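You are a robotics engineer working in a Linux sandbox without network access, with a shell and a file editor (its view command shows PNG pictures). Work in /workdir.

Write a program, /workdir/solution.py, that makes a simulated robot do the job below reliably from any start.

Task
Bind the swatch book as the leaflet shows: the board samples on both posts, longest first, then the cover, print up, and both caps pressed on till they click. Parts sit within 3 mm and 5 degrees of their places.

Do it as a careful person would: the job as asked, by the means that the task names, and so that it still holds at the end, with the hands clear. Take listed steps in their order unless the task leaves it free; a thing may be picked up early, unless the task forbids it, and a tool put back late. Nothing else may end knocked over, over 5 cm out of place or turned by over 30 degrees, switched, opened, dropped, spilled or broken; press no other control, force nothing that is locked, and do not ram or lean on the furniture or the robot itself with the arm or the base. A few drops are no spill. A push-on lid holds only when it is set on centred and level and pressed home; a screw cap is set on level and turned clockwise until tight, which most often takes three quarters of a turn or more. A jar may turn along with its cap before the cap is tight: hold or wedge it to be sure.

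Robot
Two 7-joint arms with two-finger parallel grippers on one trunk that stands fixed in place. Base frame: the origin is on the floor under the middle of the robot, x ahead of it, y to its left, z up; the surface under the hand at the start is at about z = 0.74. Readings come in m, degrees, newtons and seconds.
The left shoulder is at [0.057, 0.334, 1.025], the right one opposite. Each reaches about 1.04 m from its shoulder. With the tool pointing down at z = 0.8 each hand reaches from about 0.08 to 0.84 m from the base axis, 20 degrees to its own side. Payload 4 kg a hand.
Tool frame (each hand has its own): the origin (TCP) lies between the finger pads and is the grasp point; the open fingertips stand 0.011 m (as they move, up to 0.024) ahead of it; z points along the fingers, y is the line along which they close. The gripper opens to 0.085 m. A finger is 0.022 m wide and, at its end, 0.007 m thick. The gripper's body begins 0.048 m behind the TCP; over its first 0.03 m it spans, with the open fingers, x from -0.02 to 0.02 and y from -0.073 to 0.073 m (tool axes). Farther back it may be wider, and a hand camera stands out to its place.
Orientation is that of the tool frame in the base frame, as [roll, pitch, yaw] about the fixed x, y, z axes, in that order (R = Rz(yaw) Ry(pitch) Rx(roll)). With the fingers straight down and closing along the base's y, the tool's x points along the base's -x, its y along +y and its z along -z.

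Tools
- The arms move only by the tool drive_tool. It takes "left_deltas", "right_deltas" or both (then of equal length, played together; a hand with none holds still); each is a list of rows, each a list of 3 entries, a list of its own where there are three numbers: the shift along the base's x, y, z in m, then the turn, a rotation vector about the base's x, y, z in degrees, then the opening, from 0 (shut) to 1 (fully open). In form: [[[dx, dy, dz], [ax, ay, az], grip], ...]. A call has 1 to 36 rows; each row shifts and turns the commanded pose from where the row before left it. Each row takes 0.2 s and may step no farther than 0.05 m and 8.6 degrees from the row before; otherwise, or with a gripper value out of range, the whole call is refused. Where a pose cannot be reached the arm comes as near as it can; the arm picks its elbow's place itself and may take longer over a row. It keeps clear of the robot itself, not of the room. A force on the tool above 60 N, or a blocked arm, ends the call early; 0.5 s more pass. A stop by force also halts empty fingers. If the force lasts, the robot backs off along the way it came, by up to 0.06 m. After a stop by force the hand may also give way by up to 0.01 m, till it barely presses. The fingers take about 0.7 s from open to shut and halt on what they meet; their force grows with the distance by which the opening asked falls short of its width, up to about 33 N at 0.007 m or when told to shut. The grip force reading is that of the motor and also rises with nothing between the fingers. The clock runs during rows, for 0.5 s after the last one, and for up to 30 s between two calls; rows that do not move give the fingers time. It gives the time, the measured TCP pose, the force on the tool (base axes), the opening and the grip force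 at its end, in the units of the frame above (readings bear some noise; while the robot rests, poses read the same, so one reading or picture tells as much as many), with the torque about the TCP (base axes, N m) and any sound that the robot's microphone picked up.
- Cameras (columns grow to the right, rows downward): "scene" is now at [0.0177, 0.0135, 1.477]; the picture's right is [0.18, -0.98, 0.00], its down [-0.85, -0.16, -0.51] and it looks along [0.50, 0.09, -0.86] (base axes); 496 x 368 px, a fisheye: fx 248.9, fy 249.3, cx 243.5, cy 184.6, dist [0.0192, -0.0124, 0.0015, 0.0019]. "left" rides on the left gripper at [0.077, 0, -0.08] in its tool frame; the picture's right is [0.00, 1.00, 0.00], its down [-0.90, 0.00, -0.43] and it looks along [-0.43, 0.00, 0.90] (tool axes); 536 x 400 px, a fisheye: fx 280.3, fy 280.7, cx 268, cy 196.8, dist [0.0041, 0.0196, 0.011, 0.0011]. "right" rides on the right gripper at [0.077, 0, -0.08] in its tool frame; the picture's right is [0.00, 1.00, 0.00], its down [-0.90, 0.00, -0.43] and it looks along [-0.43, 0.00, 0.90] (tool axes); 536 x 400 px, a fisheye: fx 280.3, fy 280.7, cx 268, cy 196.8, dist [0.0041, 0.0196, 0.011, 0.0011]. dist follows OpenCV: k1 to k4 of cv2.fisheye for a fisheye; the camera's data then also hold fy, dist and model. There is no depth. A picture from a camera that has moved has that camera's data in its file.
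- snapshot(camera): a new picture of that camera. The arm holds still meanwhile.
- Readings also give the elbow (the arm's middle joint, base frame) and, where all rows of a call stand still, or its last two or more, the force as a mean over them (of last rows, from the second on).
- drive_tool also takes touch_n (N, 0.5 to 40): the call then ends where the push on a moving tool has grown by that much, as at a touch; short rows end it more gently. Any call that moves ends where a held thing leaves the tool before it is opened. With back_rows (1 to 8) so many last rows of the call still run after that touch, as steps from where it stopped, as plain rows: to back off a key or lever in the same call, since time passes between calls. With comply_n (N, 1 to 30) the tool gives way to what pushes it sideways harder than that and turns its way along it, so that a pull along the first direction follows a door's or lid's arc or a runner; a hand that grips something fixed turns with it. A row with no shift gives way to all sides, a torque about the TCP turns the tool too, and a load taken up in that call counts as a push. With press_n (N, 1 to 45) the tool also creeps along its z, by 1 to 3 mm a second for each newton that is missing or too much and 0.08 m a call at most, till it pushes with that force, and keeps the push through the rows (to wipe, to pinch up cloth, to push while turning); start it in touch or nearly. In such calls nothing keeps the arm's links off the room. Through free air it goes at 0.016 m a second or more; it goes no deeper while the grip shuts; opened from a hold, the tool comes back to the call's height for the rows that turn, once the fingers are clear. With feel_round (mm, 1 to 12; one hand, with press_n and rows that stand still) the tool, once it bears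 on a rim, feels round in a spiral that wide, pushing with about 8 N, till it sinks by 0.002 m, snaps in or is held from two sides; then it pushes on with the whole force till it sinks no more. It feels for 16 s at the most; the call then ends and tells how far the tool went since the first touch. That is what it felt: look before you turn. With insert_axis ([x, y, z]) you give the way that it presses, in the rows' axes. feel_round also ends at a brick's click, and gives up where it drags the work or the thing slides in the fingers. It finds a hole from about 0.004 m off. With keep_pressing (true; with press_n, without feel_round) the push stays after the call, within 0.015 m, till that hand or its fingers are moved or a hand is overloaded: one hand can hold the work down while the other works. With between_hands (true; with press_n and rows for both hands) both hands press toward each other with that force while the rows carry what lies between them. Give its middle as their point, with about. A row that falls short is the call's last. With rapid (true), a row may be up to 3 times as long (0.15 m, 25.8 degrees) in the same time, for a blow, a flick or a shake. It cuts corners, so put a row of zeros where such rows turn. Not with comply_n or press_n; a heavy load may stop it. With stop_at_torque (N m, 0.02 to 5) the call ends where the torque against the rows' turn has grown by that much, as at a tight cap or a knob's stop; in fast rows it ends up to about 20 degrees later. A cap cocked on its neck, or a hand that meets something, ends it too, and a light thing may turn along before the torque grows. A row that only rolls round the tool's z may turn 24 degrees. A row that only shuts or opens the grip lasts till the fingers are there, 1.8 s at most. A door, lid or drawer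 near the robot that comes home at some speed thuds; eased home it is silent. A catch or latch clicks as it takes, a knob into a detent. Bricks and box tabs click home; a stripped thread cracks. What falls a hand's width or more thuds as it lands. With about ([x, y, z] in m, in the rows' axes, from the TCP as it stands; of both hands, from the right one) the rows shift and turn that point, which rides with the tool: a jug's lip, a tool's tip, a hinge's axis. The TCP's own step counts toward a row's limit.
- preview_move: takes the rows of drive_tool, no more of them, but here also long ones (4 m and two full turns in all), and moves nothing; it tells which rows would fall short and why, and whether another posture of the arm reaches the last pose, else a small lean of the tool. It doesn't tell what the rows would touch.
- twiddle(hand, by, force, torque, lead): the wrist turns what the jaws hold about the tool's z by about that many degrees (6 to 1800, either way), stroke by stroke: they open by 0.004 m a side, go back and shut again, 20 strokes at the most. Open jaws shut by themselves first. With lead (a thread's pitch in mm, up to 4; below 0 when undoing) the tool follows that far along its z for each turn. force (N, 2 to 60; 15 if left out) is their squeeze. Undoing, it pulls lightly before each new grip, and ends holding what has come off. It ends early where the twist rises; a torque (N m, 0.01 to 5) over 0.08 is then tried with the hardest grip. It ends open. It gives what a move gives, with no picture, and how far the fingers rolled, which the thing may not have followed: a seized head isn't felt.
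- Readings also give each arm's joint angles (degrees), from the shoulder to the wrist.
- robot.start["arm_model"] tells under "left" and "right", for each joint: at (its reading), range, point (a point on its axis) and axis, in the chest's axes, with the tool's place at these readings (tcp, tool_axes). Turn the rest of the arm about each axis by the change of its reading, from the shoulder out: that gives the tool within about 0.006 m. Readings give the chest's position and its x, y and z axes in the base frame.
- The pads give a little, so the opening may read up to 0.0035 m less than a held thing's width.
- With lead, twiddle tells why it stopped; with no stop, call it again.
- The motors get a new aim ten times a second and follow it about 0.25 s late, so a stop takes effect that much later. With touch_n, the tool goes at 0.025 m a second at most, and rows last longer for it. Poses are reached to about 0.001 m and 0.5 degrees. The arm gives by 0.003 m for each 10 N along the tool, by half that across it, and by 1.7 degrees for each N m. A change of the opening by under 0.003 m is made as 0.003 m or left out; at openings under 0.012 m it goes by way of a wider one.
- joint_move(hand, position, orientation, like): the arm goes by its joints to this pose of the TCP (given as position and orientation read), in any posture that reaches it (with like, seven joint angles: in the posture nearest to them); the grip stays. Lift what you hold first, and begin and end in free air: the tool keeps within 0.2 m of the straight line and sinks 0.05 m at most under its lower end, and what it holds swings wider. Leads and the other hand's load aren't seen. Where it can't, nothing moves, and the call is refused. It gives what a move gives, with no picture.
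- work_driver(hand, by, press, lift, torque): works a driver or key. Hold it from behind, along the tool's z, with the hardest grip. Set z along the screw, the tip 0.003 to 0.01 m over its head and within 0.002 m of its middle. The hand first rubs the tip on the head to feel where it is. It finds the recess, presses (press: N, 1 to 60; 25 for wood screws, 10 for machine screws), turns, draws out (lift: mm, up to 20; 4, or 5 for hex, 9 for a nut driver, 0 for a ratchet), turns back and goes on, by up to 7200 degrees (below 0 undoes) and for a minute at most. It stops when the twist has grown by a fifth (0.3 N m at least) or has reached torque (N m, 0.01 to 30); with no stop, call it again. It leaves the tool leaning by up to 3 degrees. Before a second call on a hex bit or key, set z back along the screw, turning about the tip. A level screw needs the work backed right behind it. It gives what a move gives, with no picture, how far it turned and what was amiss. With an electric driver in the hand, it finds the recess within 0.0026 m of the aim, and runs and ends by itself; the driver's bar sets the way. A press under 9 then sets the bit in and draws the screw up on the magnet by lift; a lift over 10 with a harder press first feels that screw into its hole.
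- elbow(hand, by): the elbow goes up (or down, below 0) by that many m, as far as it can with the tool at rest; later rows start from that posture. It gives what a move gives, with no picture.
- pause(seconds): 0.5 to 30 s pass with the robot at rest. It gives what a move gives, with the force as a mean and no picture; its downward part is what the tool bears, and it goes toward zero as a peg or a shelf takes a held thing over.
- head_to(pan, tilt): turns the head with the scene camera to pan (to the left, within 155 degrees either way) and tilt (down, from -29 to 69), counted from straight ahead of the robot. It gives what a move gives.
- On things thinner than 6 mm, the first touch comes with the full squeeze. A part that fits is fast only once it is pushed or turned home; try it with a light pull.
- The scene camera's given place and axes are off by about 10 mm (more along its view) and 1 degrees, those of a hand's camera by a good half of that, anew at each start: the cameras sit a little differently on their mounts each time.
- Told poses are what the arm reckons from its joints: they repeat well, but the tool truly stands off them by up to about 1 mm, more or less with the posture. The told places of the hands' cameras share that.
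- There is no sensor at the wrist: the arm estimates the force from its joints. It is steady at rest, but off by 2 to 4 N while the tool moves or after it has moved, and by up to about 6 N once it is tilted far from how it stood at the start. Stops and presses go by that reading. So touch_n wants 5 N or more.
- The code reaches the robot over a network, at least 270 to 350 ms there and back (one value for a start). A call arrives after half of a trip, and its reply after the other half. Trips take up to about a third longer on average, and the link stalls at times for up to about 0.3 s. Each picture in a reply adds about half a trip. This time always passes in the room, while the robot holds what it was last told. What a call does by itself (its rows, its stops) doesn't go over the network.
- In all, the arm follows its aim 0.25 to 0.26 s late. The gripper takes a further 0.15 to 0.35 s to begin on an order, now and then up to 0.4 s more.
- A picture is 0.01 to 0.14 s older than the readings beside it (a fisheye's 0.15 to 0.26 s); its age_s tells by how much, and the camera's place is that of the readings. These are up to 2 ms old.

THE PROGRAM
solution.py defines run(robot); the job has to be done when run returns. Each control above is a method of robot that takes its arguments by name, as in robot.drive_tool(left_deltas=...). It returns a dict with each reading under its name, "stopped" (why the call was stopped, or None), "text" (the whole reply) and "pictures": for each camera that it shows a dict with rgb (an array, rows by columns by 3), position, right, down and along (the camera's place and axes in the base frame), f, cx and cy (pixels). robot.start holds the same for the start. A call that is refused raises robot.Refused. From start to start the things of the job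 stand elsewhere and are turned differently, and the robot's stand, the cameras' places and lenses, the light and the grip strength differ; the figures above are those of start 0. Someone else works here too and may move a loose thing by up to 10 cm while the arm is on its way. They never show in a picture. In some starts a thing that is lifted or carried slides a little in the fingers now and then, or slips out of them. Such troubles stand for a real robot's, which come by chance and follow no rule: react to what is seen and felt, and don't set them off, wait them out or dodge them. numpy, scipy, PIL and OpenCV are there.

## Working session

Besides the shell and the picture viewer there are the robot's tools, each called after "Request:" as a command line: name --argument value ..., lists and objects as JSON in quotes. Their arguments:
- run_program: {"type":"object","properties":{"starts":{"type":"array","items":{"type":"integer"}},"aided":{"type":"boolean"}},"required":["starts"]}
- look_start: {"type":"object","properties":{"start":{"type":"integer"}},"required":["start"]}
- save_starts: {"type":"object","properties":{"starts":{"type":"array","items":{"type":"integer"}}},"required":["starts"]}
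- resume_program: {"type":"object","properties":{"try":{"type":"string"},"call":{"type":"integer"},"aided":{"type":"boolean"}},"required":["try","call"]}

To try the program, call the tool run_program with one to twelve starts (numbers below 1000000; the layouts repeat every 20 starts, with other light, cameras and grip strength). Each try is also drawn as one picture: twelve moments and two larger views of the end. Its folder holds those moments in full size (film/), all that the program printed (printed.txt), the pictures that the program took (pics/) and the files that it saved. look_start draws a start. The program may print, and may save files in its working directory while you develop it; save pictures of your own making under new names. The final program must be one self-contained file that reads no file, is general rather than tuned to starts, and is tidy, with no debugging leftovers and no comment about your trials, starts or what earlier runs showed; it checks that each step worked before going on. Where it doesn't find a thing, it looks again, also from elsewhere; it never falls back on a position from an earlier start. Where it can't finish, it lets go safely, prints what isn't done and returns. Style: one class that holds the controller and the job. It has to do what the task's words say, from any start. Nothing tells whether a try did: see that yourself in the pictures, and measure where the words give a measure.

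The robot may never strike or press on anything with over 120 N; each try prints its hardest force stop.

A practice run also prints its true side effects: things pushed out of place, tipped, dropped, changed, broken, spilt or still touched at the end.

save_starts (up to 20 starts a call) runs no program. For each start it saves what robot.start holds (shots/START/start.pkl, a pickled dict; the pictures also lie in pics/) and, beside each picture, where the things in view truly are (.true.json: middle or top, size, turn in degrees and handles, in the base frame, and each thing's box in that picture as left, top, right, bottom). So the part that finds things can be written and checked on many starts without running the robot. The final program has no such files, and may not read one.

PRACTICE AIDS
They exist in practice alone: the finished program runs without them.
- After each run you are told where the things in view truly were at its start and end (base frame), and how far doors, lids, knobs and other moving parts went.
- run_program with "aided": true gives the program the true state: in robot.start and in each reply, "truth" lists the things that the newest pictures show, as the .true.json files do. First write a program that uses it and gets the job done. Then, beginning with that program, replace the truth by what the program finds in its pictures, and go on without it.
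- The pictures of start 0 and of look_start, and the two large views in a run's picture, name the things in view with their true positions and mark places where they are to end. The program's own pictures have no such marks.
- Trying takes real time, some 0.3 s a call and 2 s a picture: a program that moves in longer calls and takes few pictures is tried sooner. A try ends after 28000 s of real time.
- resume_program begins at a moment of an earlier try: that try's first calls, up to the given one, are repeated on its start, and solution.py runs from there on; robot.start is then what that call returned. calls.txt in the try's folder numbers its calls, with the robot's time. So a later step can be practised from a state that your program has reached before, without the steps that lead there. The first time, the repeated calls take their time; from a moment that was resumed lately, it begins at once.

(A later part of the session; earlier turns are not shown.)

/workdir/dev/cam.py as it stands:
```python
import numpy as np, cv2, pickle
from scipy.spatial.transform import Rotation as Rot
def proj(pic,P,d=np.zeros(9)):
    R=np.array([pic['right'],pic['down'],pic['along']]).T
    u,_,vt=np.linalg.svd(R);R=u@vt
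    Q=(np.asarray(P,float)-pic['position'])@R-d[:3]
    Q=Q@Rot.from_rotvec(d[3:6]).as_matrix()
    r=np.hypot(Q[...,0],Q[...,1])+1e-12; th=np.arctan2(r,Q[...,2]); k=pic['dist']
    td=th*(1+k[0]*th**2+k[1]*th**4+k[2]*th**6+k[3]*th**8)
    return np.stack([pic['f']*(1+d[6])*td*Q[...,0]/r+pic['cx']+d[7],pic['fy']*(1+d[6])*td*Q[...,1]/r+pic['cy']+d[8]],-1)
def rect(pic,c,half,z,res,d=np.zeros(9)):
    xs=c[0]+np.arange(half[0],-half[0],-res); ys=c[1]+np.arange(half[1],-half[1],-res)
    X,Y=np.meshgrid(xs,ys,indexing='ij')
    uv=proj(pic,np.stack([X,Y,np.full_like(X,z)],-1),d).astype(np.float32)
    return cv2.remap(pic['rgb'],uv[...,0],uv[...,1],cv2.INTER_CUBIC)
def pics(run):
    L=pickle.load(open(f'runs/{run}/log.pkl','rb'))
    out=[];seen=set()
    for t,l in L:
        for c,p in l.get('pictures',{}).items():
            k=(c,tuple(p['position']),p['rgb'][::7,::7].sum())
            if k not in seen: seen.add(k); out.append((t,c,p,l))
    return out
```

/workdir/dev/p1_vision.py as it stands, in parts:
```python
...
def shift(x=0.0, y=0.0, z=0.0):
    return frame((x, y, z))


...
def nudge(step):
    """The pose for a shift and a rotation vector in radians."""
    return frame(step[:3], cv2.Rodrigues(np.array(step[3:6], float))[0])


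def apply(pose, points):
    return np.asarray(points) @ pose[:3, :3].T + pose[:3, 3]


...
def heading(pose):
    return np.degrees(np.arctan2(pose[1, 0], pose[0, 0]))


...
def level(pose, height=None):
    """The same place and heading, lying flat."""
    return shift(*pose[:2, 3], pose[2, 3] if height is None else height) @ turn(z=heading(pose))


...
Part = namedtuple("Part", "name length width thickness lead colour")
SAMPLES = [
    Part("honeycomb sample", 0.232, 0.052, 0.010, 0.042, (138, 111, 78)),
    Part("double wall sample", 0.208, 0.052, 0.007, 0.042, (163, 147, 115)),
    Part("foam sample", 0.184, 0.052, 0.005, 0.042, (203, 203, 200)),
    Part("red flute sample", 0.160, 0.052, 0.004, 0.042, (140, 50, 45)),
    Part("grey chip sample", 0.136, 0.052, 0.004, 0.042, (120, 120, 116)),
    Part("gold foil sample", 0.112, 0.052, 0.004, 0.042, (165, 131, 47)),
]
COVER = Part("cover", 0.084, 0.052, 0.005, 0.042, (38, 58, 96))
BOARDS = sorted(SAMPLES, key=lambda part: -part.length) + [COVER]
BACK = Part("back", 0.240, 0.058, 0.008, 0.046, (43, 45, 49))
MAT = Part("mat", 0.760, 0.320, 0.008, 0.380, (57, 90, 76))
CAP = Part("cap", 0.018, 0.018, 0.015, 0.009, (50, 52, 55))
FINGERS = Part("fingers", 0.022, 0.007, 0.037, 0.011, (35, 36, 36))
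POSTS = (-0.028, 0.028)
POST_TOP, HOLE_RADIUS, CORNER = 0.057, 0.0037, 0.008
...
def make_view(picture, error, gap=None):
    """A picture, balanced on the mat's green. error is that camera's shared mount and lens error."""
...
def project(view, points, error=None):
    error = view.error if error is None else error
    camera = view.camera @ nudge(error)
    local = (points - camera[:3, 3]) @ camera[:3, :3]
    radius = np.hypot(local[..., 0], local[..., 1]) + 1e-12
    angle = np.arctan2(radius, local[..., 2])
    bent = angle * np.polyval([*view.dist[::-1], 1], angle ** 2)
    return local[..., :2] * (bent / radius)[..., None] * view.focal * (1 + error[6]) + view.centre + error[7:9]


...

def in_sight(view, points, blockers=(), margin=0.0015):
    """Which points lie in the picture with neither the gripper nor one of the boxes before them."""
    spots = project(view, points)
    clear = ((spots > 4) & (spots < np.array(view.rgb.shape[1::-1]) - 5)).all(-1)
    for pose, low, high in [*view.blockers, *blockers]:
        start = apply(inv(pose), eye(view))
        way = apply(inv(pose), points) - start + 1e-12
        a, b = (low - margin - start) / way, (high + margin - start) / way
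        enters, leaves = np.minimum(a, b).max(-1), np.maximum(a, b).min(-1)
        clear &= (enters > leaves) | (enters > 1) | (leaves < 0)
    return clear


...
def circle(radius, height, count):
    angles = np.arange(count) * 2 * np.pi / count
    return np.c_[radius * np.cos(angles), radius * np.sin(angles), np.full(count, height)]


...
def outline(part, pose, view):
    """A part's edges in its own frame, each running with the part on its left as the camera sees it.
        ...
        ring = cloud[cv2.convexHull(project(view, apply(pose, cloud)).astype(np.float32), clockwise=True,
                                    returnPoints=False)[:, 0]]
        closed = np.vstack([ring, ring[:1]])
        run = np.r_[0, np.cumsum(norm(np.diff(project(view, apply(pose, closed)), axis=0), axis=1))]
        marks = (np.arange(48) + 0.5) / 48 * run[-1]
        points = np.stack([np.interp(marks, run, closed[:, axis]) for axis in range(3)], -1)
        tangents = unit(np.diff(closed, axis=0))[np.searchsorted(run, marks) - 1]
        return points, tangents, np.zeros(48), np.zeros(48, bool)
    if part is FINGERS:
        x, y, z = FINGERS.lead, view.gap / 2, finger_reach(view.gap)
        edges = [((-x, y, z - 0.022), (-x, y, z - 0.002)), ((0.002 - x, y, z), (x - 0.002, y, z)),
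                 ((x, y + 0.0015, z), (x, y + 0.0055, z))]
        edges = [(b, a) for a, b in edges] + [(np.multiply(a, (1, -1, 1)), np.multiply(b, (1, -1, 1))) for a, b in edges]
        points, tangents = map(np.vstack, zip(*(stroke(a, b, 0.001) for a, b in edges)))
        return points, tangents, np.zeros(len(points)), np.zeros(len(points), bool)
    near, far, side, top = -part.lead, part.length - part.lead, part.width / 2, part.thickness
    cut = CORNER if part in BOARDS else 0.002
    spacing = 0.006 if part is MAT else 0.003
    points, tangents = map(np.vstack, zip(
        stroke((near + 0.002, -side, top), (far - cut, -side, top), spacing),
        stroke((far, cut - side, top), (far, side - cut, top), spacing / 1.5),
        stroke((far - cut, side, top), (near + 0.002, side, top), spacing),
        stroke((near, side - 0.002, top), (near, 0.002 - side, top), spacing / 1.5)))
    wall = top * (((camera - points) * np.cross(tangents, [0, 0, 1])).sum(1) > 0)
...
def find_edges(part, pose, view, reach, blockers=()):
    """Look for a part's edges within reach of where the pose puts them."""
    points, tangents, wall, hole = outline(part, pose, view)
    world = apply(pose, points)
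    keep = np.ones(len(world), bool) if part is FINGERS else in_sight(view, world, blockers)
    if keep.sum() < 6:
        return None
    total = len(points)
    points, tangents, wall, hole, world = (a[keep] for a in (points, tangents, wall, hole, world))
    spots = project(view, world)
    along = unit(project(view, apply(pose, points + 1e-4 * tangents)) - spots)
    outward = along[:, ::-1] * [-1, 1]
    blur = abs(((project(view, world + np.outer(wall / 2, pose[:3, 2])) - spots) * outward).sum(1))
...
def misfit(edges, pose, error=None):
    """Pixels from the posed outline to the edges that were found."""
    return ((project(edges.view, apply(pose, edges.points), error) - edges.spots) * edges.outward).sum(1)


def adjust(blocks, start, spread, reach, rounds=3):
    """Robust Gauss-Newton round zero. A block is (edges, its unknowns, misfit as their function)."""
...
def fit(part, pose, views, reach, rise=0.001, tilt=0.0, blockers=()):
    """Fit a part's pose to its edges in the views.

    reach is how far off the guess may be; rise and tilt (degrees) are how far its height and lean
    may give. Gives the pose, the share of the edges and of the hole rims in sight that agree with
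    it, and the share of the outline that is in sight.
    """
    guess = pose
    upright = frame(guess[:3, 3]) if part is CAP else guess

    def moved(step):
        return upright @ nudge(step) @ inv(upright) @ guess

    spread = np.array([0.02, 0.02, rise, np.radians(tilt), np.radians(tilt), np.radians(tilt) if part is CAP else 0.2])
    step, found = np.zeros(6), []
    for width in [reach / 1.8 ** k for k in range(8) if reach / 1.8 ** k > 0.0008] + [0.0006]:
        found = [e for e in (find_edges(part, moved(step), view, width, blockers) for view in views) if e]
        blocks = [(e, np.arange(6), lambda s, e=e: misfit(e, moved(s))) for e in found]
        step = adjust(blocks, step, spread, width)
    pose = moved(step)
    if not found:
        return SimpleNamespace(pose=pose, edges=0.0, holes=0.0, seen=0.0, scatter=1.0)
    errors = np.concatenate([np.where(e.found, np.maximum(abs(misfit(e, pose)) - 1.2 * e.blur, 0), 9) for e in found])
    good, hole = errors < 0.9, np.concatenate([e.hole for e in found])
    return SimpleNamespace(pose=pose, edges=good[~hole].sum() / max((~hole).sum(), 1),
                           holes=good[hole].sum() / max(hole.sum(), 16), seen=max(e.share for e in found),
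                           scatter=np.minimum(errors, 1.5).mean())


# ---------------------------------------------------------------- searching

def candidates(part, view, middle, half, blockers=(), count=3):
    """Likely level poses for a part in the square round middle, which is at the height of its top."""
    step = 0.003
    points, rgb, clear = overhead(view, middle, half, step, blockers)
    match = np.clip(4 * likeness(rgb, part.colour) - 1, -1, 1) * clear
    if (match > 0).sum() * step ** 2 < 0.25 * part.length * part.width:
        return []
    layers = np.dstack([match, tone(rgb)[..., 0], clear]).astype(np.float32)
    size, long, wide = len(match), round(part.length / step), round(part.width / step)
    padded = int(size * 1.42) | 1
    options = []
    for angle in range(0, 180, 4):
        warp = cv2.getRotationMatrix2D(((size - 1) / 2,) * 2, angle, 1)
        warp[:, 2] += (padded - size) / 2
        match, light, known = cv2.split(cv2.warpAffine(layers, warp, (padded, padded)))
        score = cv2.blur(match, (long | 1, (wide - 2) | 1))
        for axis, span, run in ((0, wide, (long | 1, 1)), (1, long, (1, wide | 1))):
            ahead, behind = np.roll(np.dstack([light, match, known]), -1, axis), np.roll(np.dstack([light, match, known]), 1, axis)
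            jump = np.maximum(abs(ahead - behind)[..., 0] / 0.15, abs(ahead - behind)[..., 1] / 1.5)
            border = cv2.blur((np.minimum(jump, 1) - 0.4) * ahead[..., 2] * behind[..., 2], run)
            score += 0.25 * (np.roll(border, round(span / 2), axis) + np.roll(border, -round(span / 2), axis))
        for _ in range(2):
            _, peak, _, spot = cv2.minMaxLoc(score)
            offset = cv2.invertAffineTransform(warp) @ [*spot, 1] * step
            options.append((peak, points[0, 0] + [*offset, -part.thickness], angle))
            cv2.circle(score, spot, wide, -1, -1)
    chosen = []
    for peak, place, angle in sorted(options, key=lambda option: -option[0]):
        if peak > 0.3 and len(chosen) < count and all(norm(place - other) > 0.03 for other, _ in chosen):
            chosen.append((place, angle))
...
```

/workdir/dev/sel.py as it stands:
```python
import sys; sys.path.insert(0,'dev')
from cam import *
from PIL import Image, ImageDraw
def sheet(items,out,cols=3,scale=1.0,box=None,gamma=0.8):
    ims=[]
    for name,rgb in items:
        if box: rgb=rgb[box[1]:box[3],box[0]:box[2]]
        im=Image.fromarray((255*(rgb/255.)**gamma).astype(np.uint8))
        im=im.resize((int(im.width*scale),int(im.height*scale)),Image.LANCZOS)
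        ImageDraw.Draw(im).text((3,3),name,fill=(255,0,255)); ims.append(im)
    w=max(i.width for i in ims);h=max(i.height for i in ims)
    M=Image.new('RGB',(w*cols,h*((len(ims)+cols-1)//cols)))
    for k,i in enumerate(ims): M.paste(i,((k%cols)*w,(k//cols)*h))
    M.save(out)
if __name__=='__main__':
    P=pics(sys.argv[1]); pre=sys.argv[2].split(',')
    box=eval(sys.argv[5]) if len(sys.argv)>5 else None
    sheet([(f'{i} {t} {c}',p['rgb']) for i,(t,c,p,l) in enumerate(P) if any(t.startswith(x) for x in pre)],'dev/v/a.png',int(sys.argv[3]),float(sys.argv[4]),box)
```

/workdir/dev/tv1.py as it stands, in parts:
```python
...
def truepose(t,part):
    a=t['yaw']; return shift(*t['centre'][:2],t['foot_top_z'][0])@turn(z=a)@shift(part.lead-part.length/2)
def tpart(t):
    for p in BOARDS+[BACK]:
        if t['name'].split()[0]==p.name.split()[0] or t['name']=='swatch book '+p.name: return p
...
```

View /workdir/dev/v/a.png

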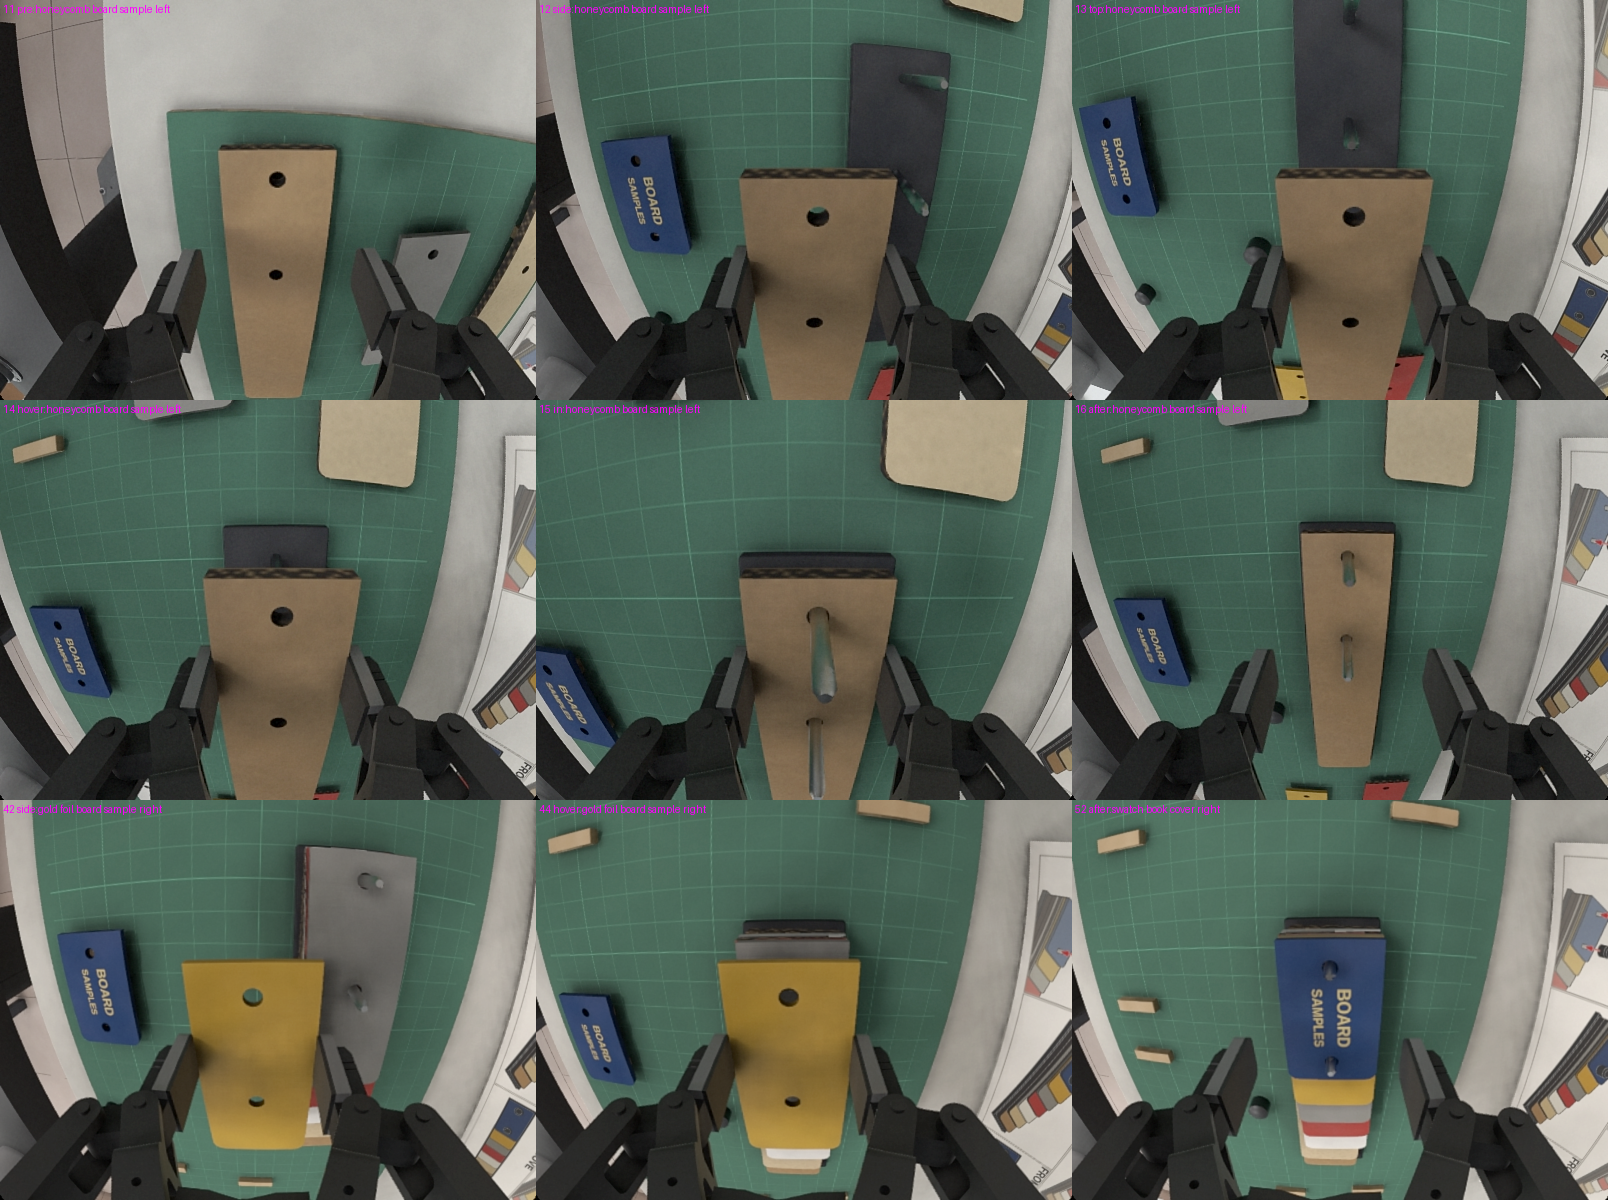

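View /workdir/start0/pics/000_scene.png

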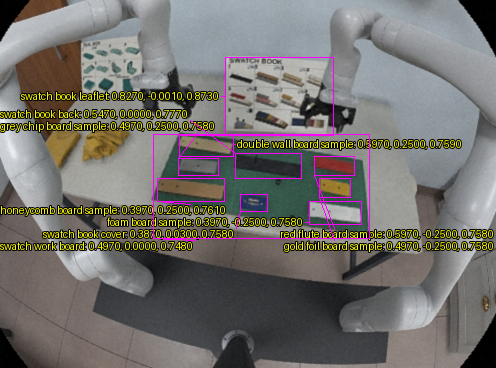

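```bash
cd /workdir; python3 - <<'E'
import re
s=open('dev/p1_vision.py').read()
for a,b in (("(138, 111, 78)","(136, 110, 79)"),("(163, 147, 115)","(156, 139, 111)"),("(203, 203, 200)","(191, 190, 189)"),("(140, 50, 45)","(137, 49, 45)"),("(120, 120, 116)","(112, 112, 109)"),("(165, 131, 47)","(165, 130, 48)"),("(38, 58, 96)","(42, 59, 99)"),("(43, 45, 49)","(41, 43, 47)")): s=s.replace(a,b)
open('dev/p1_vision.py','w').write(s)
E
cat > dev/draw.py <<'E'
import sys; sys.path.insert(0,'dev')
from p1_vision import *
from cam import pics
from sel import sheet
def canvas(view,k=3,gain=1.6):
    return cv2.resize(np.clip(view.rgb*gain,0,255).astype(np.uint8),None,fx=k,fy=k,interpolation=cv2.INTER_CUBIC)
def dots(im,uv,col,k=3,r=1):
    for u in np.atleast_2d(uv):
        if np.all(abs(u)<3000): cv2.circle(im,tuple(int(x) for x in np.round(((u+0.5)*k-0.5)*4)),r*4,col,-1,cv2.LINE_AA,2)
def drawpart(im,view,part,pose,col=(255,0,255),k=3):
    p,t,w,h=outline(part,pose,view); dots(im,project(view,apply(pose,p)),col,k)
def drawbox(im,view,b,col=(0,255,255),k=3):
    pose,lo,hi=b
    C=np.array([[ (lo,hi)[i][0],(lo,hi)[j][1],(lo,hi)[l][2]] for i in(0,1) for j in(0,1) for l in(0,1)])
    for a in range(8):
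        for bit in(1,2,4):
            if not a&bit:
                P=np.linspace(C[a],C[a|bit],10); uv=(project(view,apply(pose,P))+.5)*k-.5
                cv2.polylines(im,[uv.astype(np.int32)],False,col,1,cv2.LINE_AA)
def drawfit(im,f,view,k=3):
    for e in f.traces:
        if e.view is view:
            dots(im,e.spots[e.found],(0,255,0),k); dots(im,e.spots[~e.found],(255,0,0),k)
def save(im,name='dev/v/a.png'): cv2.imwrite(name,im[...,::-1])
E
python3 - <<'E'
import sys; sys.path.insert(0,'/workdir/dev')
from draw import *
P=pics('006_start6'); 
out=[]
for t,c,p,l in P:
    print(t,c,l.get(c+'_finger_gap'))
sel=[x for x in P if x[0]=='fing']
for t,c,p,l in sel[:4]:
    v=make_view(p,np.zeros(9),l[c+'_finger_gap']); im=canvas(v,3,2.2)
    for b in v.blockers: drawbox(im,v,b)
    drawpart(im,v,FINGERS,v.tool)
    out.append((t,im[500:,200:1400]))
sheet(out,'dev/v/a.png',2,0.75,gamma=1)
E
```

```text
start scene None
start right 0.0852
start left 0.0852
cap right 0.0432
cap right 0.0432
cap right 0.0432
cap right 0.0432
cap right 0.0432
fing right 0.0852
fing right 0.0644
fing right 0.0344
fing right 0.0
scene scene None
```

View /workdir/dev/v/a.png

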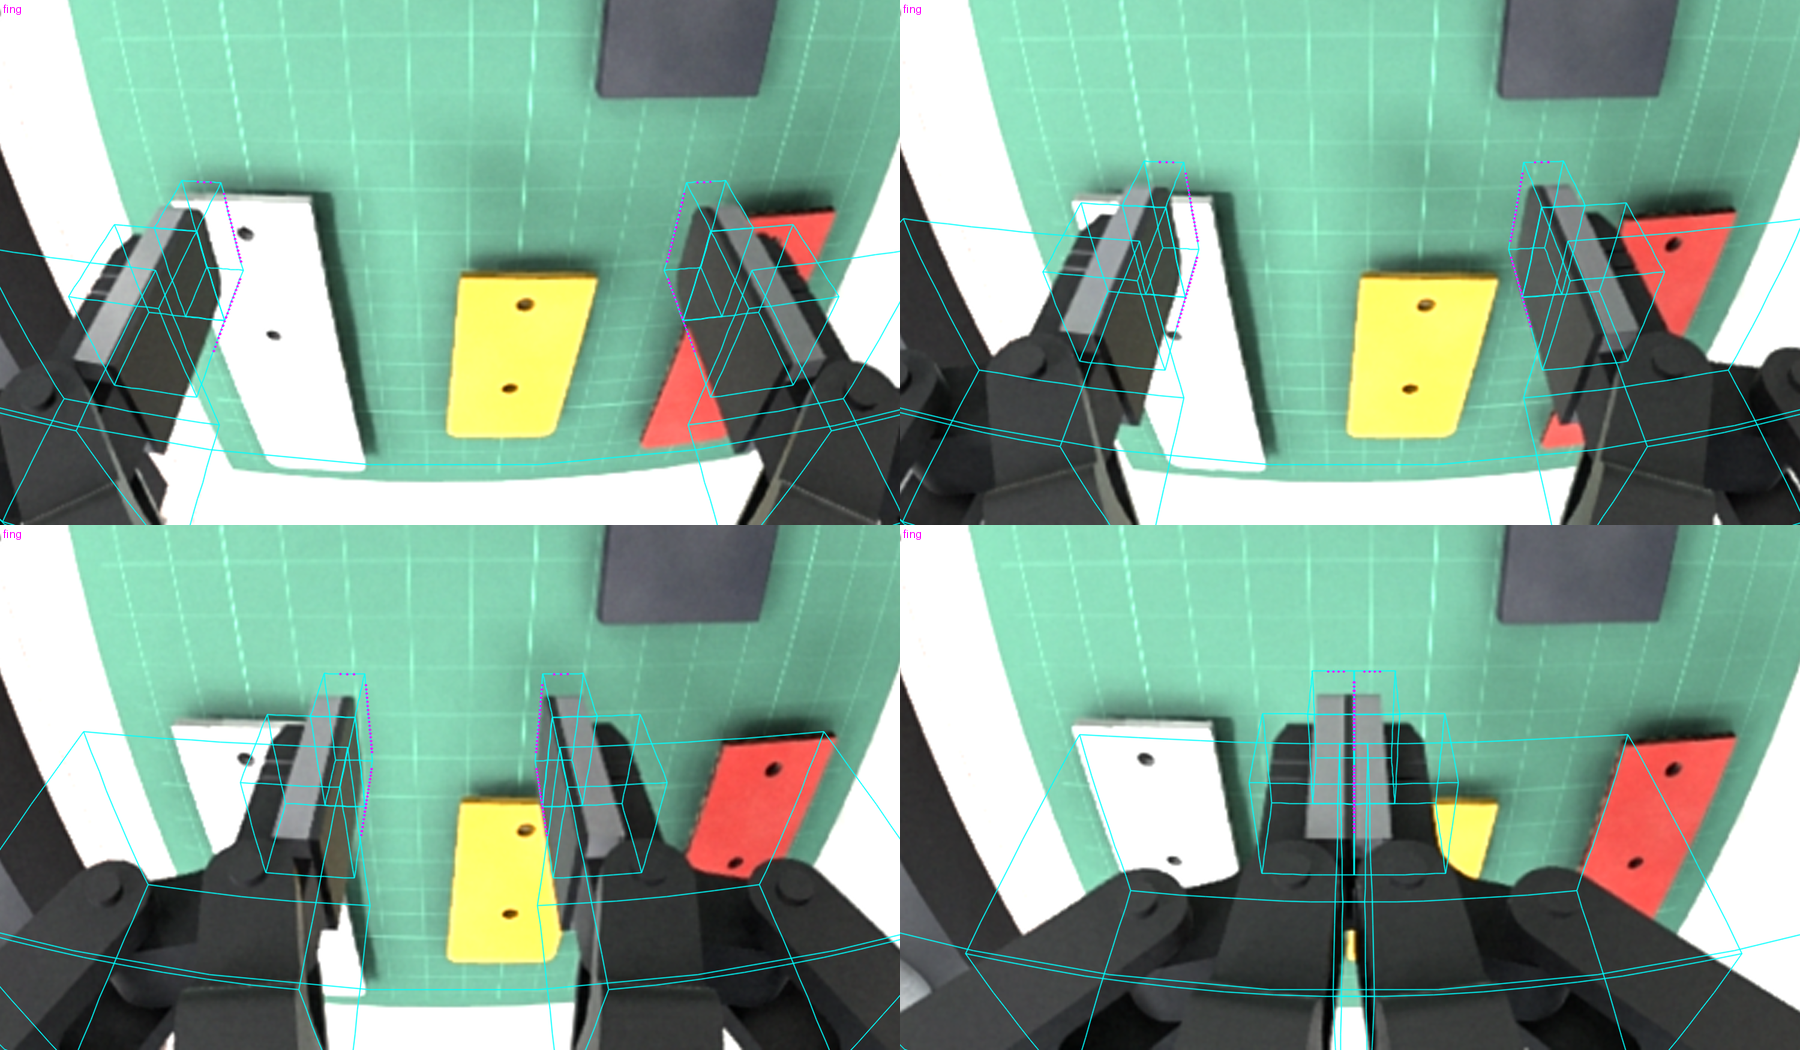

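```bash
cd /workdir; python3 - <<'E'
s=open('dev/p1_vision.py').read()
old=s[s.index("    if not found:\n        return SimpleNamespace(pose=pose, edges=0.0"):s.index("# ---------------------------------------------------------------- searching")]
new='''    if not found:
        return SimpleNamespace(part=part, pose=pose, edges=0.0, holes=0.0, seen=0.0, scatter=1.0, traces=[])
    errors = np.concatenate([np.where(e.found, np.maximum(abs(misfit(e, pose)) - 1.2 * e.blur, 0), 9) for e in found])
    good, hole = errors < 0.9, np.concatenate([e.hole for e in found])
    return SimpleNamespace(part=part, pose=pose, edges=good[~hole].sum() / max((~hole).sum(), 1),
                           holes=good[hole].sum() / max(hole.sum(), 16), seen=max(e.share for e in found),
                           scatter=np.minimum(errors, 1.5).mean(), traces=found)


def calibrate(fits, spread9=None, jitter=(0.0004, 0.0012), height=0.01):
    """The mount and lens error of one camera that best reconciles fits from several of its views.

    Also gives how much higher than guessed the parts lie, and the share of edges that agree.
    """
    spread = [0.005] * 3 + [0.012] * 3 + [0.01, 2, 2] if spread9 is None else list(spread9)
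    spread.append(height)
    slots, blocks = {}, []

    def slot(key, widths):
        if key not in slots:
            slots[key] = len(spread) + np.arange(len(widths))
            spread.extend(widths)
        return slots[key]

    first = {}
    for found in fits:
        for edges in found.traces:
            if found.part is FINGERS:
                unknowns = np.r_[:9, slot(id(edges.view), [0.0002] * 3)]
                blocks.append((edges, unknowns, lambda v, e=edges: misfit(e, e.view.tool @ shift(*v[9:]), v[:9])))
                continue
            guess = first.setdefault(found.part, level(found.pose, found.rest))
            unknowns = np.r_[:10, slot(found.part, [0.03, 0.03, 0.0002, 0, 0, 0.1]),
                             slot((id(edges.view),), [jitter[0]] * 3 + [jitter[1]] * 3)]

            def function(v, e=edges, guess=guess):
                seen = e.view.tool @ nudge(v[16:]) @ inv(e.view.tool)
                return misfit(e, seen @ shift(z=v[9]) @ guess @ nudge(v[10:16]), v[:9])
            blocks.append((edges, unknowns, function))
    values = np.zeros(len(spread))
    for reach in (0.03, 0.003, 0.0006):
        values = adjust(blocks, values, np.array(spread), reach)
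    errors = np.concatenate([(abs(function(values[unknowns])) - 1.2 * e.blur)[e.found] for e, unknowns, function in blocks])
    return SimpleNamespace(error=values[:9], lift=values[9], agreed=(errors < 0.6).mean(), rms=np.sqrt((np.clip(errors,0,1)**2).mean()),
       poses={p: shift(z=values[9]) @ g @ nudge(values[slots[p]]) for p, g in first.items()}, views=[values[v] for k, v in slots.items() if type(k) is tuple])


'''
s=s.replace(old,new)
open('dev/p1_vision.py','w').write(s)
E
cat > dev/tv2.py <<'E'
import sys,time; sys.path.insert(0,'dev')
from draw import *
from tv1 import truepose,tpart
import json
np.set_printoptions(precision=2,suppress=True,linewidth=200)
P=pics('005_start0')
T={}
for t in json.load(open('shots/0/pics/000_scene.true.json'))['things']:
    if tpart(t): T[tpart(t)]=truepose(t,tpart(t))
def fmt(e): return f"t{e[:3]*1e3} r{np.degrees(e[3:6])} f{e[6]*100:.2f}% c{e[7:9]}"
def getfits(v,parts):
    out=[]
    for p in parts:
        f=fit(p,T[p],[v],0.012,rise=0.01,tilt=1.5); f.rest=T[p][2,3]
        if f.edges>0.85 and f.seen>0.5: out.append(f)
    return out
if __name__=='__main__':
  for h in('left','right'):
    V=[(t,make_view(p,np.zeros(9),l[c+'_finger_gap'])) for t,c,p,l in P if c==h and t in('start','cal')]
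    F=[]
    for t,v in V:
        fs=getfits(v,BOARDS+[BACK]); F+=fs
        g=fit(FINGERS,v.tool,[v],0.006,rise=0.02); 
        print(t,[(f.part.name[:4],round(f.edges,2),round(f.holes,2)) for f in fs],'fing',round(g.edges,2),(inv(v.tool)@g.pose)[:3,3]*1e3)
        if g.edges>0.7: F.append(g)
    for name,sub,kw in (('nofing',[f for f in F if f.part is not FINGERS],{}),('nofing fixed h',[f for f in F if f.part is not FINGERS],dict(height=1e-5)),('nolens',[f for f in F if f.part is not FINGERS],dict(spread9=[0.005]*3+[0.012]*3+[0,0,0])),('all',F,{})):
        t0=time.time(); c=calibrate(sub,**kw)
        print(h,name,fmt(c.error),f'lift {c.lift*1e3:.2f} agreed {c.agreed:.2f} rms {c.rms:.3f}',f'{time.time()-t0:.1f}s')
        print('    ',[(p.name[:4],np.round((q[:2,3]-T[p][:2,3])*1e3,1).tolist(),round(heading(q)-heading(T[p]),1)) for p,q in c.poses.items()])
E
python3 dev/tv2.py
```

```text
start [('hone', np.float64(1.0), np.float64(1.0)), ('doub', np.float64(1.0), np.float64(0.9)), ('red ', np.float64(0.99), np.float64(1.0)), ('grey', np.float64(1.0), np.float64(1.0)), ('cove', np.float64(1.0), np.float64(0.88)), ('back', np.float64(1.0), np.float64(0.0))] fing 0.9 [ 1.23  4.63 -5.14]
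cal [('hone', np.float64(1.0), np.float64(1.0)), ('grey', np.float64(1.0), np.float64(1.0)), ('cove', np.float64(0.99), np.float64(0.95)), ('back', np.float64(0.99), np.float64(0.0))] fing 0.82 [ 1.18  4.63 -5.12]
cal [('grey', np.float64(1.0), np.float64(1.0)), ('cove', np.float64(1.0), np.float64(0.98)), ('back', np.float64(0.99), np.float64(0.0))] fing 0.49 [-2.45 -2.52  9.42]
cal [('doub', np.float64(1.0), np.float64(1.0)), ('grey', np.float64(1.0), np.float64(1.0)), ('back', np.float64(0.95), np.float64(0.0))] fing 0.88 [ 1.18  4.67 -5.03]
cal [('hone', np.float64(1.0), np.float64(1.0)), ('doub', np.float64(1.0), np.float64(0.9)), ('foam', np.float64(1.0), np.float64(0.9)), ('red ', np.float64(0.97), np.float64(0.98)), ('grey', np.float64(1.0), np.float64(1.0)), ('gold', np.float64(0.99), np.float64(1.0)), ('cove', np.float64(0.96), np.float64(0.83)), ('back', np.float64(1.0), np.float64(0.0))] fing 0.45 [ 1.63 -0.12  5.05]
left nofing t[-3.75 -2.47  7.34] r[ 0.08 -0.3   0.14] f-0.47% c[-0.58 -0.86] lift -1.05 agreed 0.93 rms 0.295 0.4s
     [('hone', [0.3, -0.2], np.float64(-0.2)), ('doub', [0.6, -0.8], np.float64(-0.1)), ('red ', [0.0, -4.2], np.float64(-0.1)), ('grey', [0.3, -0.4], np.float64(-0.1)), ('cove', [-0.8, -0.5], np.float64(-0.3)), ('back', [-0.2, -1.0], np.float64(-0.1)), ('foam', [-1.9, -2.9], np.float64(-0.3)), ('gold', [-0.9, -4.0], np.float64(-0.1))]
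left nofing fixed h t[-3.76 -2.04  6.45] r[ 0.09 -0.3   0.13] f-0.48% c[-0.6  -0.88] lift -0.00 agreed 0.93 rms 0.296 0.4s
     [('hone', [0.3, -0.1], np.float64(-0.2)), ('doub', [0.5, -0.6], np.float64(-0.1)), ('red ', [0.1, -4.0], np.float64(-0.1)), ('grey', [0.3, -0.3], np.float64(-0.1)), ('cove', [-0.8, -0.4], np.float64(-0.3)), ('back', [-0.2, -0.9], np.float64(-0.1)), ('foam', [-1.8, -2.8], np.float64(-0.3)), ('gold', [-0.8, -3.9], np.float64(-0.1))]
left nolens t[-3.49 -2.63  6.28] r[-0.11 -0.23  0.2 ] f0.00% c[0. 0.] lift -1.63 agreed 0.94 rms 0.299 0.3s
     [('hone', [0.5, -0.2], np.float64(-0.3)), ('doub', [0.8, -1.0], np.float64(-0.1)), ('red ', [-0.8, -3.5], np.float64(-0.3)), ('grey', [0.5, -0.5], np.float64(-0.2)), ('cove', [-1.0, -0.6], np.float64(-0.3)), ('back', [-0.2, -1.2], np.float64(-0.3)), ('foam', [-2.0, -1.9], np.float64(-0.3)), ('gold', [-1.5, -2.9], np.float64(-0.2))]
left all t[-4.23 -1.35  5.73] r[ 0.12 -0.33  0.08] f-0.51% c[-0.99 -0.84] lift 0.93 agreed 0.94 rms 0.291 0.4s
     [('hone', [0.2, -0.1], np.float64(-0.1)), ('doub', [0.4, -0.4], np.float64(-0.1)), ('red ', [0.5, -3.6], np.float64(-0.0)), ('grey', [0.2, -0.2], np.float64(-0.1)), ('cove', [-0.7, -0.4], np.float64(-0.3)), ('back', [-0.1, -0.7], np.float64(-0.1)), ('foam', [-1.3, -2.7], np.float64(-0.2)), ('gold', [-0.4, -3.6], np.float64(-0.1))]
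start [('doub', np.float64(1.0), np.float64(1.0)), ('foam', np.float64(1.0), np.float64(1.0)), ('red ', np.float64(1.0), np.float64(1.0)), ('grey', np.float64(1.0), np.float64(1.0)), ('gold', np.float64(1.0), np.float64(1.0)), ('cove', np.float64(1.0), np.float64(0.88)), ('back', np.float64(1.0), np.float64(0.0))] fing 0.82 [ 3.36 -5.75 -0.43]
cal [('foam', np.float64(1.0), np.float64(1.0)), ('red ', np.float64(0.91), np.float64(1.0)), ('gold', np.float64(1.0), np.float64(1.0)), ('cove', np.float64(1.0), np.float64(1.0)), ('back', np.float64(0.96), np.float64(0.0))] fing 0.5 [-2.   -5.73 -0.03]
cal [('foam', np.float64(1.0), np.float64(1.0)), ('red ', np.float64(1.0), np.float64(1.0)), ('gold', np.float64(1.0), np.float64(1.0)), ('cove', np.float64(1.0), np.float64(0.98)), ('back', np.float64(0.98), np.float64(0.0))] fing 0.4 [ -1.95  -0.1  -12.73]
cal [('foam', np.float64(0.97), np.float64(0.95)), ('red ', np.float64(1.0), np.float64(1.0)), ('cove', np.float64(1.0), np.float64(1.0)), ('back', np.float64(0.93), np.float64(0.0))] fing 0.64 [ 1.56 -5.64 -0.3 ]
cal [('foam', np.float64(1.0), np.float64(1.0)), ('red ', np.float64(0.96), np.float64(0.92)), ('gold', np.float64(1.0), np.float64(1.0)), ('back', np.float64(0.97), np.float64(0.0))] fing 0.86 [ 3.38 -5.7  -0.36]
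right nofing t[6.65 1.81 2.29] r[-0.21 -0.22 -0.08] f-0.02% c[ 0.06 -0.38] lift -0.89 agreed 0.96 rms 0.249 0.4s
     [('doub', [1.8, 2.7], np.float64(-0.2)), ('foam', [-0.3, 0.5], np.float64(-0.0)), ('red ', [0.1, 0.0], np.float64(0.0)), ('grey', [0.8, 2.6], np.float64(-0.2)), ('gold', [-0.3, 0.1], np.float64(-0.1)), ('cove', [-0.3, 1.0], np.float64(-0.1)), ('back', [0.4, 0.4], np.float64(-0.1))]
right nofing fixed h t[6.71 2.18 1.49] r[-0.21 -0.22 -0.08] f-0.02% c[ 0.05 -0.35] lift -0.00 agreed 0.96 rms 0.249 0.4s
     [('doub', [1.9, 2.7], np.float64(-0.2)), ('foam', [-0.3, 0.6], np.float64(-0.0)), ('red ', [0.2, 0.1], np.float64(0.0)), ('grey', [0.9, 2.7], np.float64(-0.2)), ('gold', [-0.2, 0.2], np.float64(-0.1)), ('cove', [-0.2, 1.1], np.float64(-0.1)), ('back', [0.5, 0.4], np.float64(-0.1))]
right nolens t[6.61 1.94 2.18] r[-0.27 -0.23 -0.09] f0.00% c[0. 0.] lift -0.85 agreed 0.96 rms 0.247 0.3s
     [('doub', [1.6, 2.6], np.float64(-0.1)), ('foam', [-0.3, 0.5], np.float64(-0.0)), ('red ', [0.1, 0.0], np.float64(0.0)), ('grey', [0.6, 2.5], np.float64(-0.2)), ('gold', [-0.2, 0.1], np.float64(-0.1)), ('cove', [-0.3, 1.0], np.float64(-0.0)), ('back', [0.4, 0.3], np.float64(-0.1))]
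right all t[6.28 2.32 2.1 ] r[-0.22 -0.25 -0.1 ] f-0.07% c[-0.22 -0.16] lift -0.39 agreed 0.96 rms 0.248 0.4s
     [('doub', [1.5, 2.6], np.float64(-0.1)), ('foam', [-0.3, 0.3], np.float64(-0.0)), ('red ', [0.1, -0.1], np.float64(0.0)), ('grey', [0.6, 2.5], np.float64(-0.1)), ('gold', [-0.2, 0.0], np.float64(-0.0)), ('cove', [-0.3, 0.8], np.float64(-0.0)), ('back', [0.3, 0.2], np.float64(-0.1))]
```

```bash
cd /workdir; python3 - <<'E'
s=open('dev/p1_vision.py').read()
s=s.replace("bent = angle * np.polyval([*view.dist[::-1], 1], angle ** 2)","bent = angle * (np.polyval([*view.dist[::-1], 1], angle ** 2) + error[9] * angle ** 2)")
old=s[s.index("def calibrate("):s.index("# ---------------------------------------------------------------- searching")]
new='''def calibrate(fits, lens=(0.01, 2, 2, 0.01), jitter=(0.0004, 0.0012), height=0.001, slope=0):
    """The mount and lens error of one camera that best reconciles fits from several of its views.

    Also gives how much higher than guessed the parts lie, and the share of edges that agree.
    """
    spread = [0.005] * 3 + [0.012] * 3 + [*lens, height]
    slots, first, blocks = {}, {}, []

    def slot(key, widths):
        if key not in slots:
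            slots[key] = len(spread) + np.arange(len(widths))
            spread.extend(widths)
        return slots[key]

    for found in fits:
        edges, guess = found.traces[0], first.setdefault(found.part, level(found.pose, found.rest))
        unknowns = np.r_[:11, slot(found.part, [0.03, 0.03, 0.0002+slope, 0, 0, 0.1]),
                         slot(id(edges.view), [jitter[0]] * 3 + [jitter[1]] * 3)]

        def function(v, edges=edges, guess=guess):
            slack = edges.view.tool @ nudge(v[17:]) @ inv(edges.view.tool)
            return misfit(edges, slack @ shift(z=v[10]) @ guess @ nudge(v[11:17]), v[:10])
        blocks.append((edges, unknowns, function))
    values = np.zeros(len(spread))
    for reach in (0.03, 0.003, 0.0006):
        values = adjust(blocks, values, np.array(spread), reach)
    errors = np.concatenate([(abs(function(values[unknowns])) - 1.2 * e.blur)[e.found] for e, unknowns, function in blocks])
    return SimpleNamespace(error=values[:10], lift=values[10], agreed=(errors < 0.6).mean(), rms=np.sqrt((np.clip(errors,0,1)**2).mean()),
       poses={p: shift(z=values[10]) @ g @ nudge(values[slots[p]]) for p, g in first.items()}, views=[values[v] for k, v in slots.items() if type(k) is int])


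'''
s=s.replace(old,new)
a=s.index("    if part is FINGERS:\n        x, y, z"); b=s.index("    near, far, side, top =")
s=s[:a]+s[b:]
s=s.replace("np.ones(len(world), bool) if part is FINGERS else in_sight","in_sight")
s=s.replace('FINGERS = Part("fingers", 0.022, 0.007, 0.037, 0.011, (35, 36, 36))\n','')
open('dev/p1_vision.py','w').write(s)
E
cat > dev/tv2.py <<'E'
import sys,time; sys.path.insert(0,'dev')
from draw import *
from tv1 import truepose,tpart
import json
np.set_printoptions(precision=2,suppress=True,linewidth=200)
P=pics('005_start0')
T={}
for t in json.load(open('shots/0/pics/000_scene.true.json'))['things']:
    if tpart(t): T[tpart(t)]=truepose(t,tpart(t))
def fmt(e): return f"t{e[:3]*1e3} r{np.degrees(e[3:6])} f{e[6]*100:.2f}% c{e[7:9]} k{e[9]:.4f}"
def getfits(v,parts):
    out=[]
    for p in parts:
        f=fit(p,T[p],[v],0.012,rise=0.01,tilt=1.5); f.rest=T[p][2,3]
        if f.edges>0.85 and f.seen>0.5: out.append(f)
    return out
if __name__=='__main__':
  for h in('left','right'):
    V=[(t,make_view(p,np.zeros(10),l[c+'_finger_gap'])) for t,c,p,l in P if c==h and t in('start','cal')]
    F=[]
    for t,v in V: F+=getfits(v,BOARDS+[BACK])
    for name,sub,kw in (('k0',F,dict(lens=(0.01,2,2,0))),('k',F,{}),('k free',F,dict(lens=(0.03,5,5,0.05),height=0.01)),('k slope',F,dict(slope=0.002)),('jit',F,dict(jitter=(0.001,0.004))),('nojit',F,dict(jitter=(0.0001,0.0003)))):
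        t0=time.time(); c=calibrate(sub,**kw)
        print(h,name,fmt(c.error),f'lift {c.lift*1e3:.2f} agreed {c.agreed:.2f} rms {c.rms:.3f}',f'{time.time()-t0:.1f}s')
        print('    ',*[f"{p.name[:4]}{np.round((q[:3,3]-T[p][:3,3])*1e3,1)}{heading(q)-heading(T[p]):.1f}" for p,q in c.poses.items()])
        if name=='jit':
            for v in c.views: print('        ',v[:3]*1e3,np.degrees(v[3:]))
E
python3 dev/tv2.py
```

```text
left k0 t[-3.76 -2.23  6.85] r[ 0.09 -0.3   0.13] f-0.48% c[-0.59 -0.87] k0.0000 lift -0.46 agreed 0.93 rms 0.296 0.4s
     hone[ 0.3 -0.1 -0.4]-0.2 doub[ 0.5 -0.7 -0.4]-0.1 red [ 0.1 -4.1 -0.5]-0.1 grey[ 0.3 -0.3 -0.5]-0.1 cove[-0.8 -0.4 -0.5]-0.3 back[-0.2 -0.9 -0.6]-0.1 foam[-1.8 -2.9 -0.5]-0.3 gold[-0.9 -3.9 -0.4]-0.1
left k t[-3.74 -2.24  6.81] r[ 0.08 -0.29  0.14] f-0.46% c[-0.56 -0.82] k-0.0002 lift -0.46 agreed 0.93 rms 0.297 0.4s
     hone[ 0.3 -0.1 -0.4]-0.2 doub[ 0.6 -0.7 -0.4]-0.1 red [ 0.  -4.1 -0.5]-0.1 grey[ 0.3 -0.3 -0.5]-0.1 cove[-0.8 -0.4 -0.5]-0.3 back[-0.2 -0.9 -0.5]-0.1 foam[-1.9 -2.9 -0.5]-0.3 gold[-0.9 -3.9 -0.4]-0.1
left k free t[-3.76 -2.49  7.34] r[ 0.09 -0.31  0.14] f-0.46% c[-0.65 -0.93] k-0.0001 lift -1.04 agreed 0.93 rms 0.295 0.4s
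     hone[ 0.3 -0.2 -1. ]-0.2 doub[ 0.6 -0.8 -1. ]-0.1 red [ 0.  -4.2 -1. ]-0.1 grey[ 0.3 -0.4 -1.1]-0.2 cove[-0.9 -0.5 -1.1]-0.3 back[-0.2 -1.  -1.1]-0.1 foam[-1.9 -3.  -1. ]-0.3 gold[-0.9 -4.1 -1. ]-0.1
left k slope t[-3.74 -2.28  6.96] r[ 0.11 -0.33  0.16] f-0.44% c[-0.73 -0.97] k-0.0001 lift -0.32 agreed 0.94 rms 0.286 0.4s
     hone[ 0.4 -0.1 -0.6]-0.2 doub[ 0.6 -0.8 -0.5]-0.1 red [-0.1 -3.8 -0.5]-0.1 grey[ 0.3 -0.4 -0.7]-0.2 cove[-0.8 -0.4 -0.8]-0.3 back[-0.2 -1.  -0.9]-0.2 foam[-2.  -3.4 -0.9]-0.3 gold[-1.   0.4  0.7]-0.1
left jit t[-3.04 -2.06  6.37] r[-0.   -0.43  0.32] f-0.56% c[-0.56 -0.49] k0.0011 lift 0.10 agreed 0.95 rms 0.271 0.4s
     hone[ 1.   0.1 -0. ]-0.4 doub[ 1.1 -1.2  0.1]-0.2 red [-1.2 -5.7  0.1]-0.3 grey[ 0.7 -0.5  0.1]-0.4 cove[-1.4 -0.1  0. ]-0.6 back[-0.6 -1.4  0.2]-0.4 foam[-3.3 -2.6  0.1]-0.5 gold[-2.5 -4.5  0.2]-0.4
         [ 0.42 -0.84 -1.09] [-0.15  0.15 -0.06]
         [-0.3   0.45  0.04] [-0.04  0.05 -0.12]
         [-0.06 -0.21  0.05] [-0.11 -0.25 -0.14]
         [-0.63  0.2   0.51] [0.22 0.12 0.23]
         [0.6  0.53 0.23] [ 0.07 -0.05  0.04]
left nojit t[-4.3  -2.34  6.68] r[ 0.1  -0.34  0.02] f-0.21% c[-1.34 -0.94] k-0.0013 lift -0.91 agreed 0.94 rms 0.287 0.4s
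     hone[-0.1 -0.3 -0.8]-0.0 doub[ 0.3 -0.4 -0.8]-0.1 red [ 0.8 -2.6 -0.9]-0.0 grey[ 0.1 -0.3 -0.9]-0.0 cove[-0.3 -0.5 -0.9]-0.2 back[ 0.1 -0.6 -1.3]0.0 foam[-0.6 -2.6 -0.9]-0.1 gold[ 0.1 -3.1 -0.9]0.0
right k0 t[6.67 1.97 1.94] r[-0.21 -0.22 -0.08] f-0.02% c[ 0.06 -0.37] k0.0000 lift -0.50 agreed 0.96 rms 0.249 0.4s
     doub[ 1.8  2.7 -0.5]-0.2 foam[-0.3  0.5 -0.3]-0.0 red [ 0.2  0.  -0.4]0.0 grey[ 0.9  2.6 -0.5]-0.2 gold[-0.2  0.2 -0.4]-0.1 cove[-0.2  1.  -0.5]-0.1 back[ 0.4  0.4 -0.8]-0.1
right k t[6.69 1.94 1.84] r[-0.22 -0.22 -0.07] f0.03% c[ 0.09 -0.35] k-0.0004 lift -0.48 agreed 0.96 rms 0.249 0.4s
     doub[ 1.9  2.7 -0.5]-0.2 foam[-0.3  0.6 -0.3]-0.0 red [ 0.2  0.  -0.4]0.0 grey[ 0.9  2.6 -0.5]-0.2 gold[-0.2  0.2 -0.4]-0.1 cove[-0.2  1.1 -0.5]-0.1 back[ 0.5  0.4 -0.8]-0.2
right k free t[6.66 1.77 2.19] r[-0.21 -0.22 -0.08] f0.03% c[ 0.09 -0.42] k-0.0004 lift -0.87 agreed 0.96 rms 0.249 0.4s
     doub[ 1.8  2.7 -0.9]-0.2 foam[-0.3  0.5 -0.7]-0.0 red [ 0.1  0.  -0.7]0.0 grey[ 0.9  2.6 -0.9]-0.2 gold[-0.3  0.2 -0.8]-0.1 cove[-0.2  1.  -0.9]-0.1 back[ 0.4  0.4 -1.2]-0.2
right k slope t[6.8  1.9  1.74] r[-0.26 -0.25 -0.05] f0.08% c[ 0.12 -0.25] k-0.0006 lift -0.39 agreed 0.96 rms 0.246 0.4s
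     doub[ 2.9  4.6 -2.6]-0.2 foam[-0.3  0.6 -0.1]-0.1 red [ 0.1 -0.1 -0.2]-0.0 grey[0.9 1.4 0.3]-0.2 gold[-0.3  0.1 -0.2]-0.1 cove[-0.1  1.  -0.7]-0.1 back[ 0.6  0.2 -1. ]-0.2
right jit t[6.55 1.97 0.81] r[-0.24 -0.15 -0.12] f0.25% c[ 0.22 -0.41] k-0.0010 lift -0.09 agreed 0.96 rms 0.250 0.4s
     doub[ 1.7  3.3 -0.1]-0.1 foam[-0.2  0.5  0. ]0.0 red [0.3 0.2 0.1]0.0 grey[ 0.6  3.  -0.1]-0.2 gold[-0.   0.3 -0. ]-0.0 cove[-0.4  1.1 -0.2]0.0 back[ 0.4  0.6 -0.4]-0.1
         [-0.18  0.19  0.56] [ 0.09  0.06 -0.02]
         [-0.26 -0.39 -0.2 ] [-0.05  0.1   0.03]
         [ 0.21 -0.04 -0.09] [-0.04 -0.1   0.01]
         [-0.16  0.16 -0.09] [-0.11 -0.07 -0.04]
         [ 0.47 -0.19 -0.18] [0.06 0.03 0.01]
right nojit t[6.74 1.53 3.08] r[-0.18 -0.37 -0.01] f-0.15% c[-0.46 -0.68] k-0.0006 lift -1.08 agreed 0.96 rms 0.256 0.4s
     doub[ 2.   1.9 -1.1]-0.2 foam[-0.4  0.6 -0.8]-0.1 red [-0.1 -0.2 -1. ]-0.0 grey[ 1.2  2.  -1.1]-0.2 gold[-0.5  0.1 -1. ]-0.1 cove[ 0.1  0.9 -1. ]-0.1 back[ 0.6  0.1 -1.5]-0.2
```

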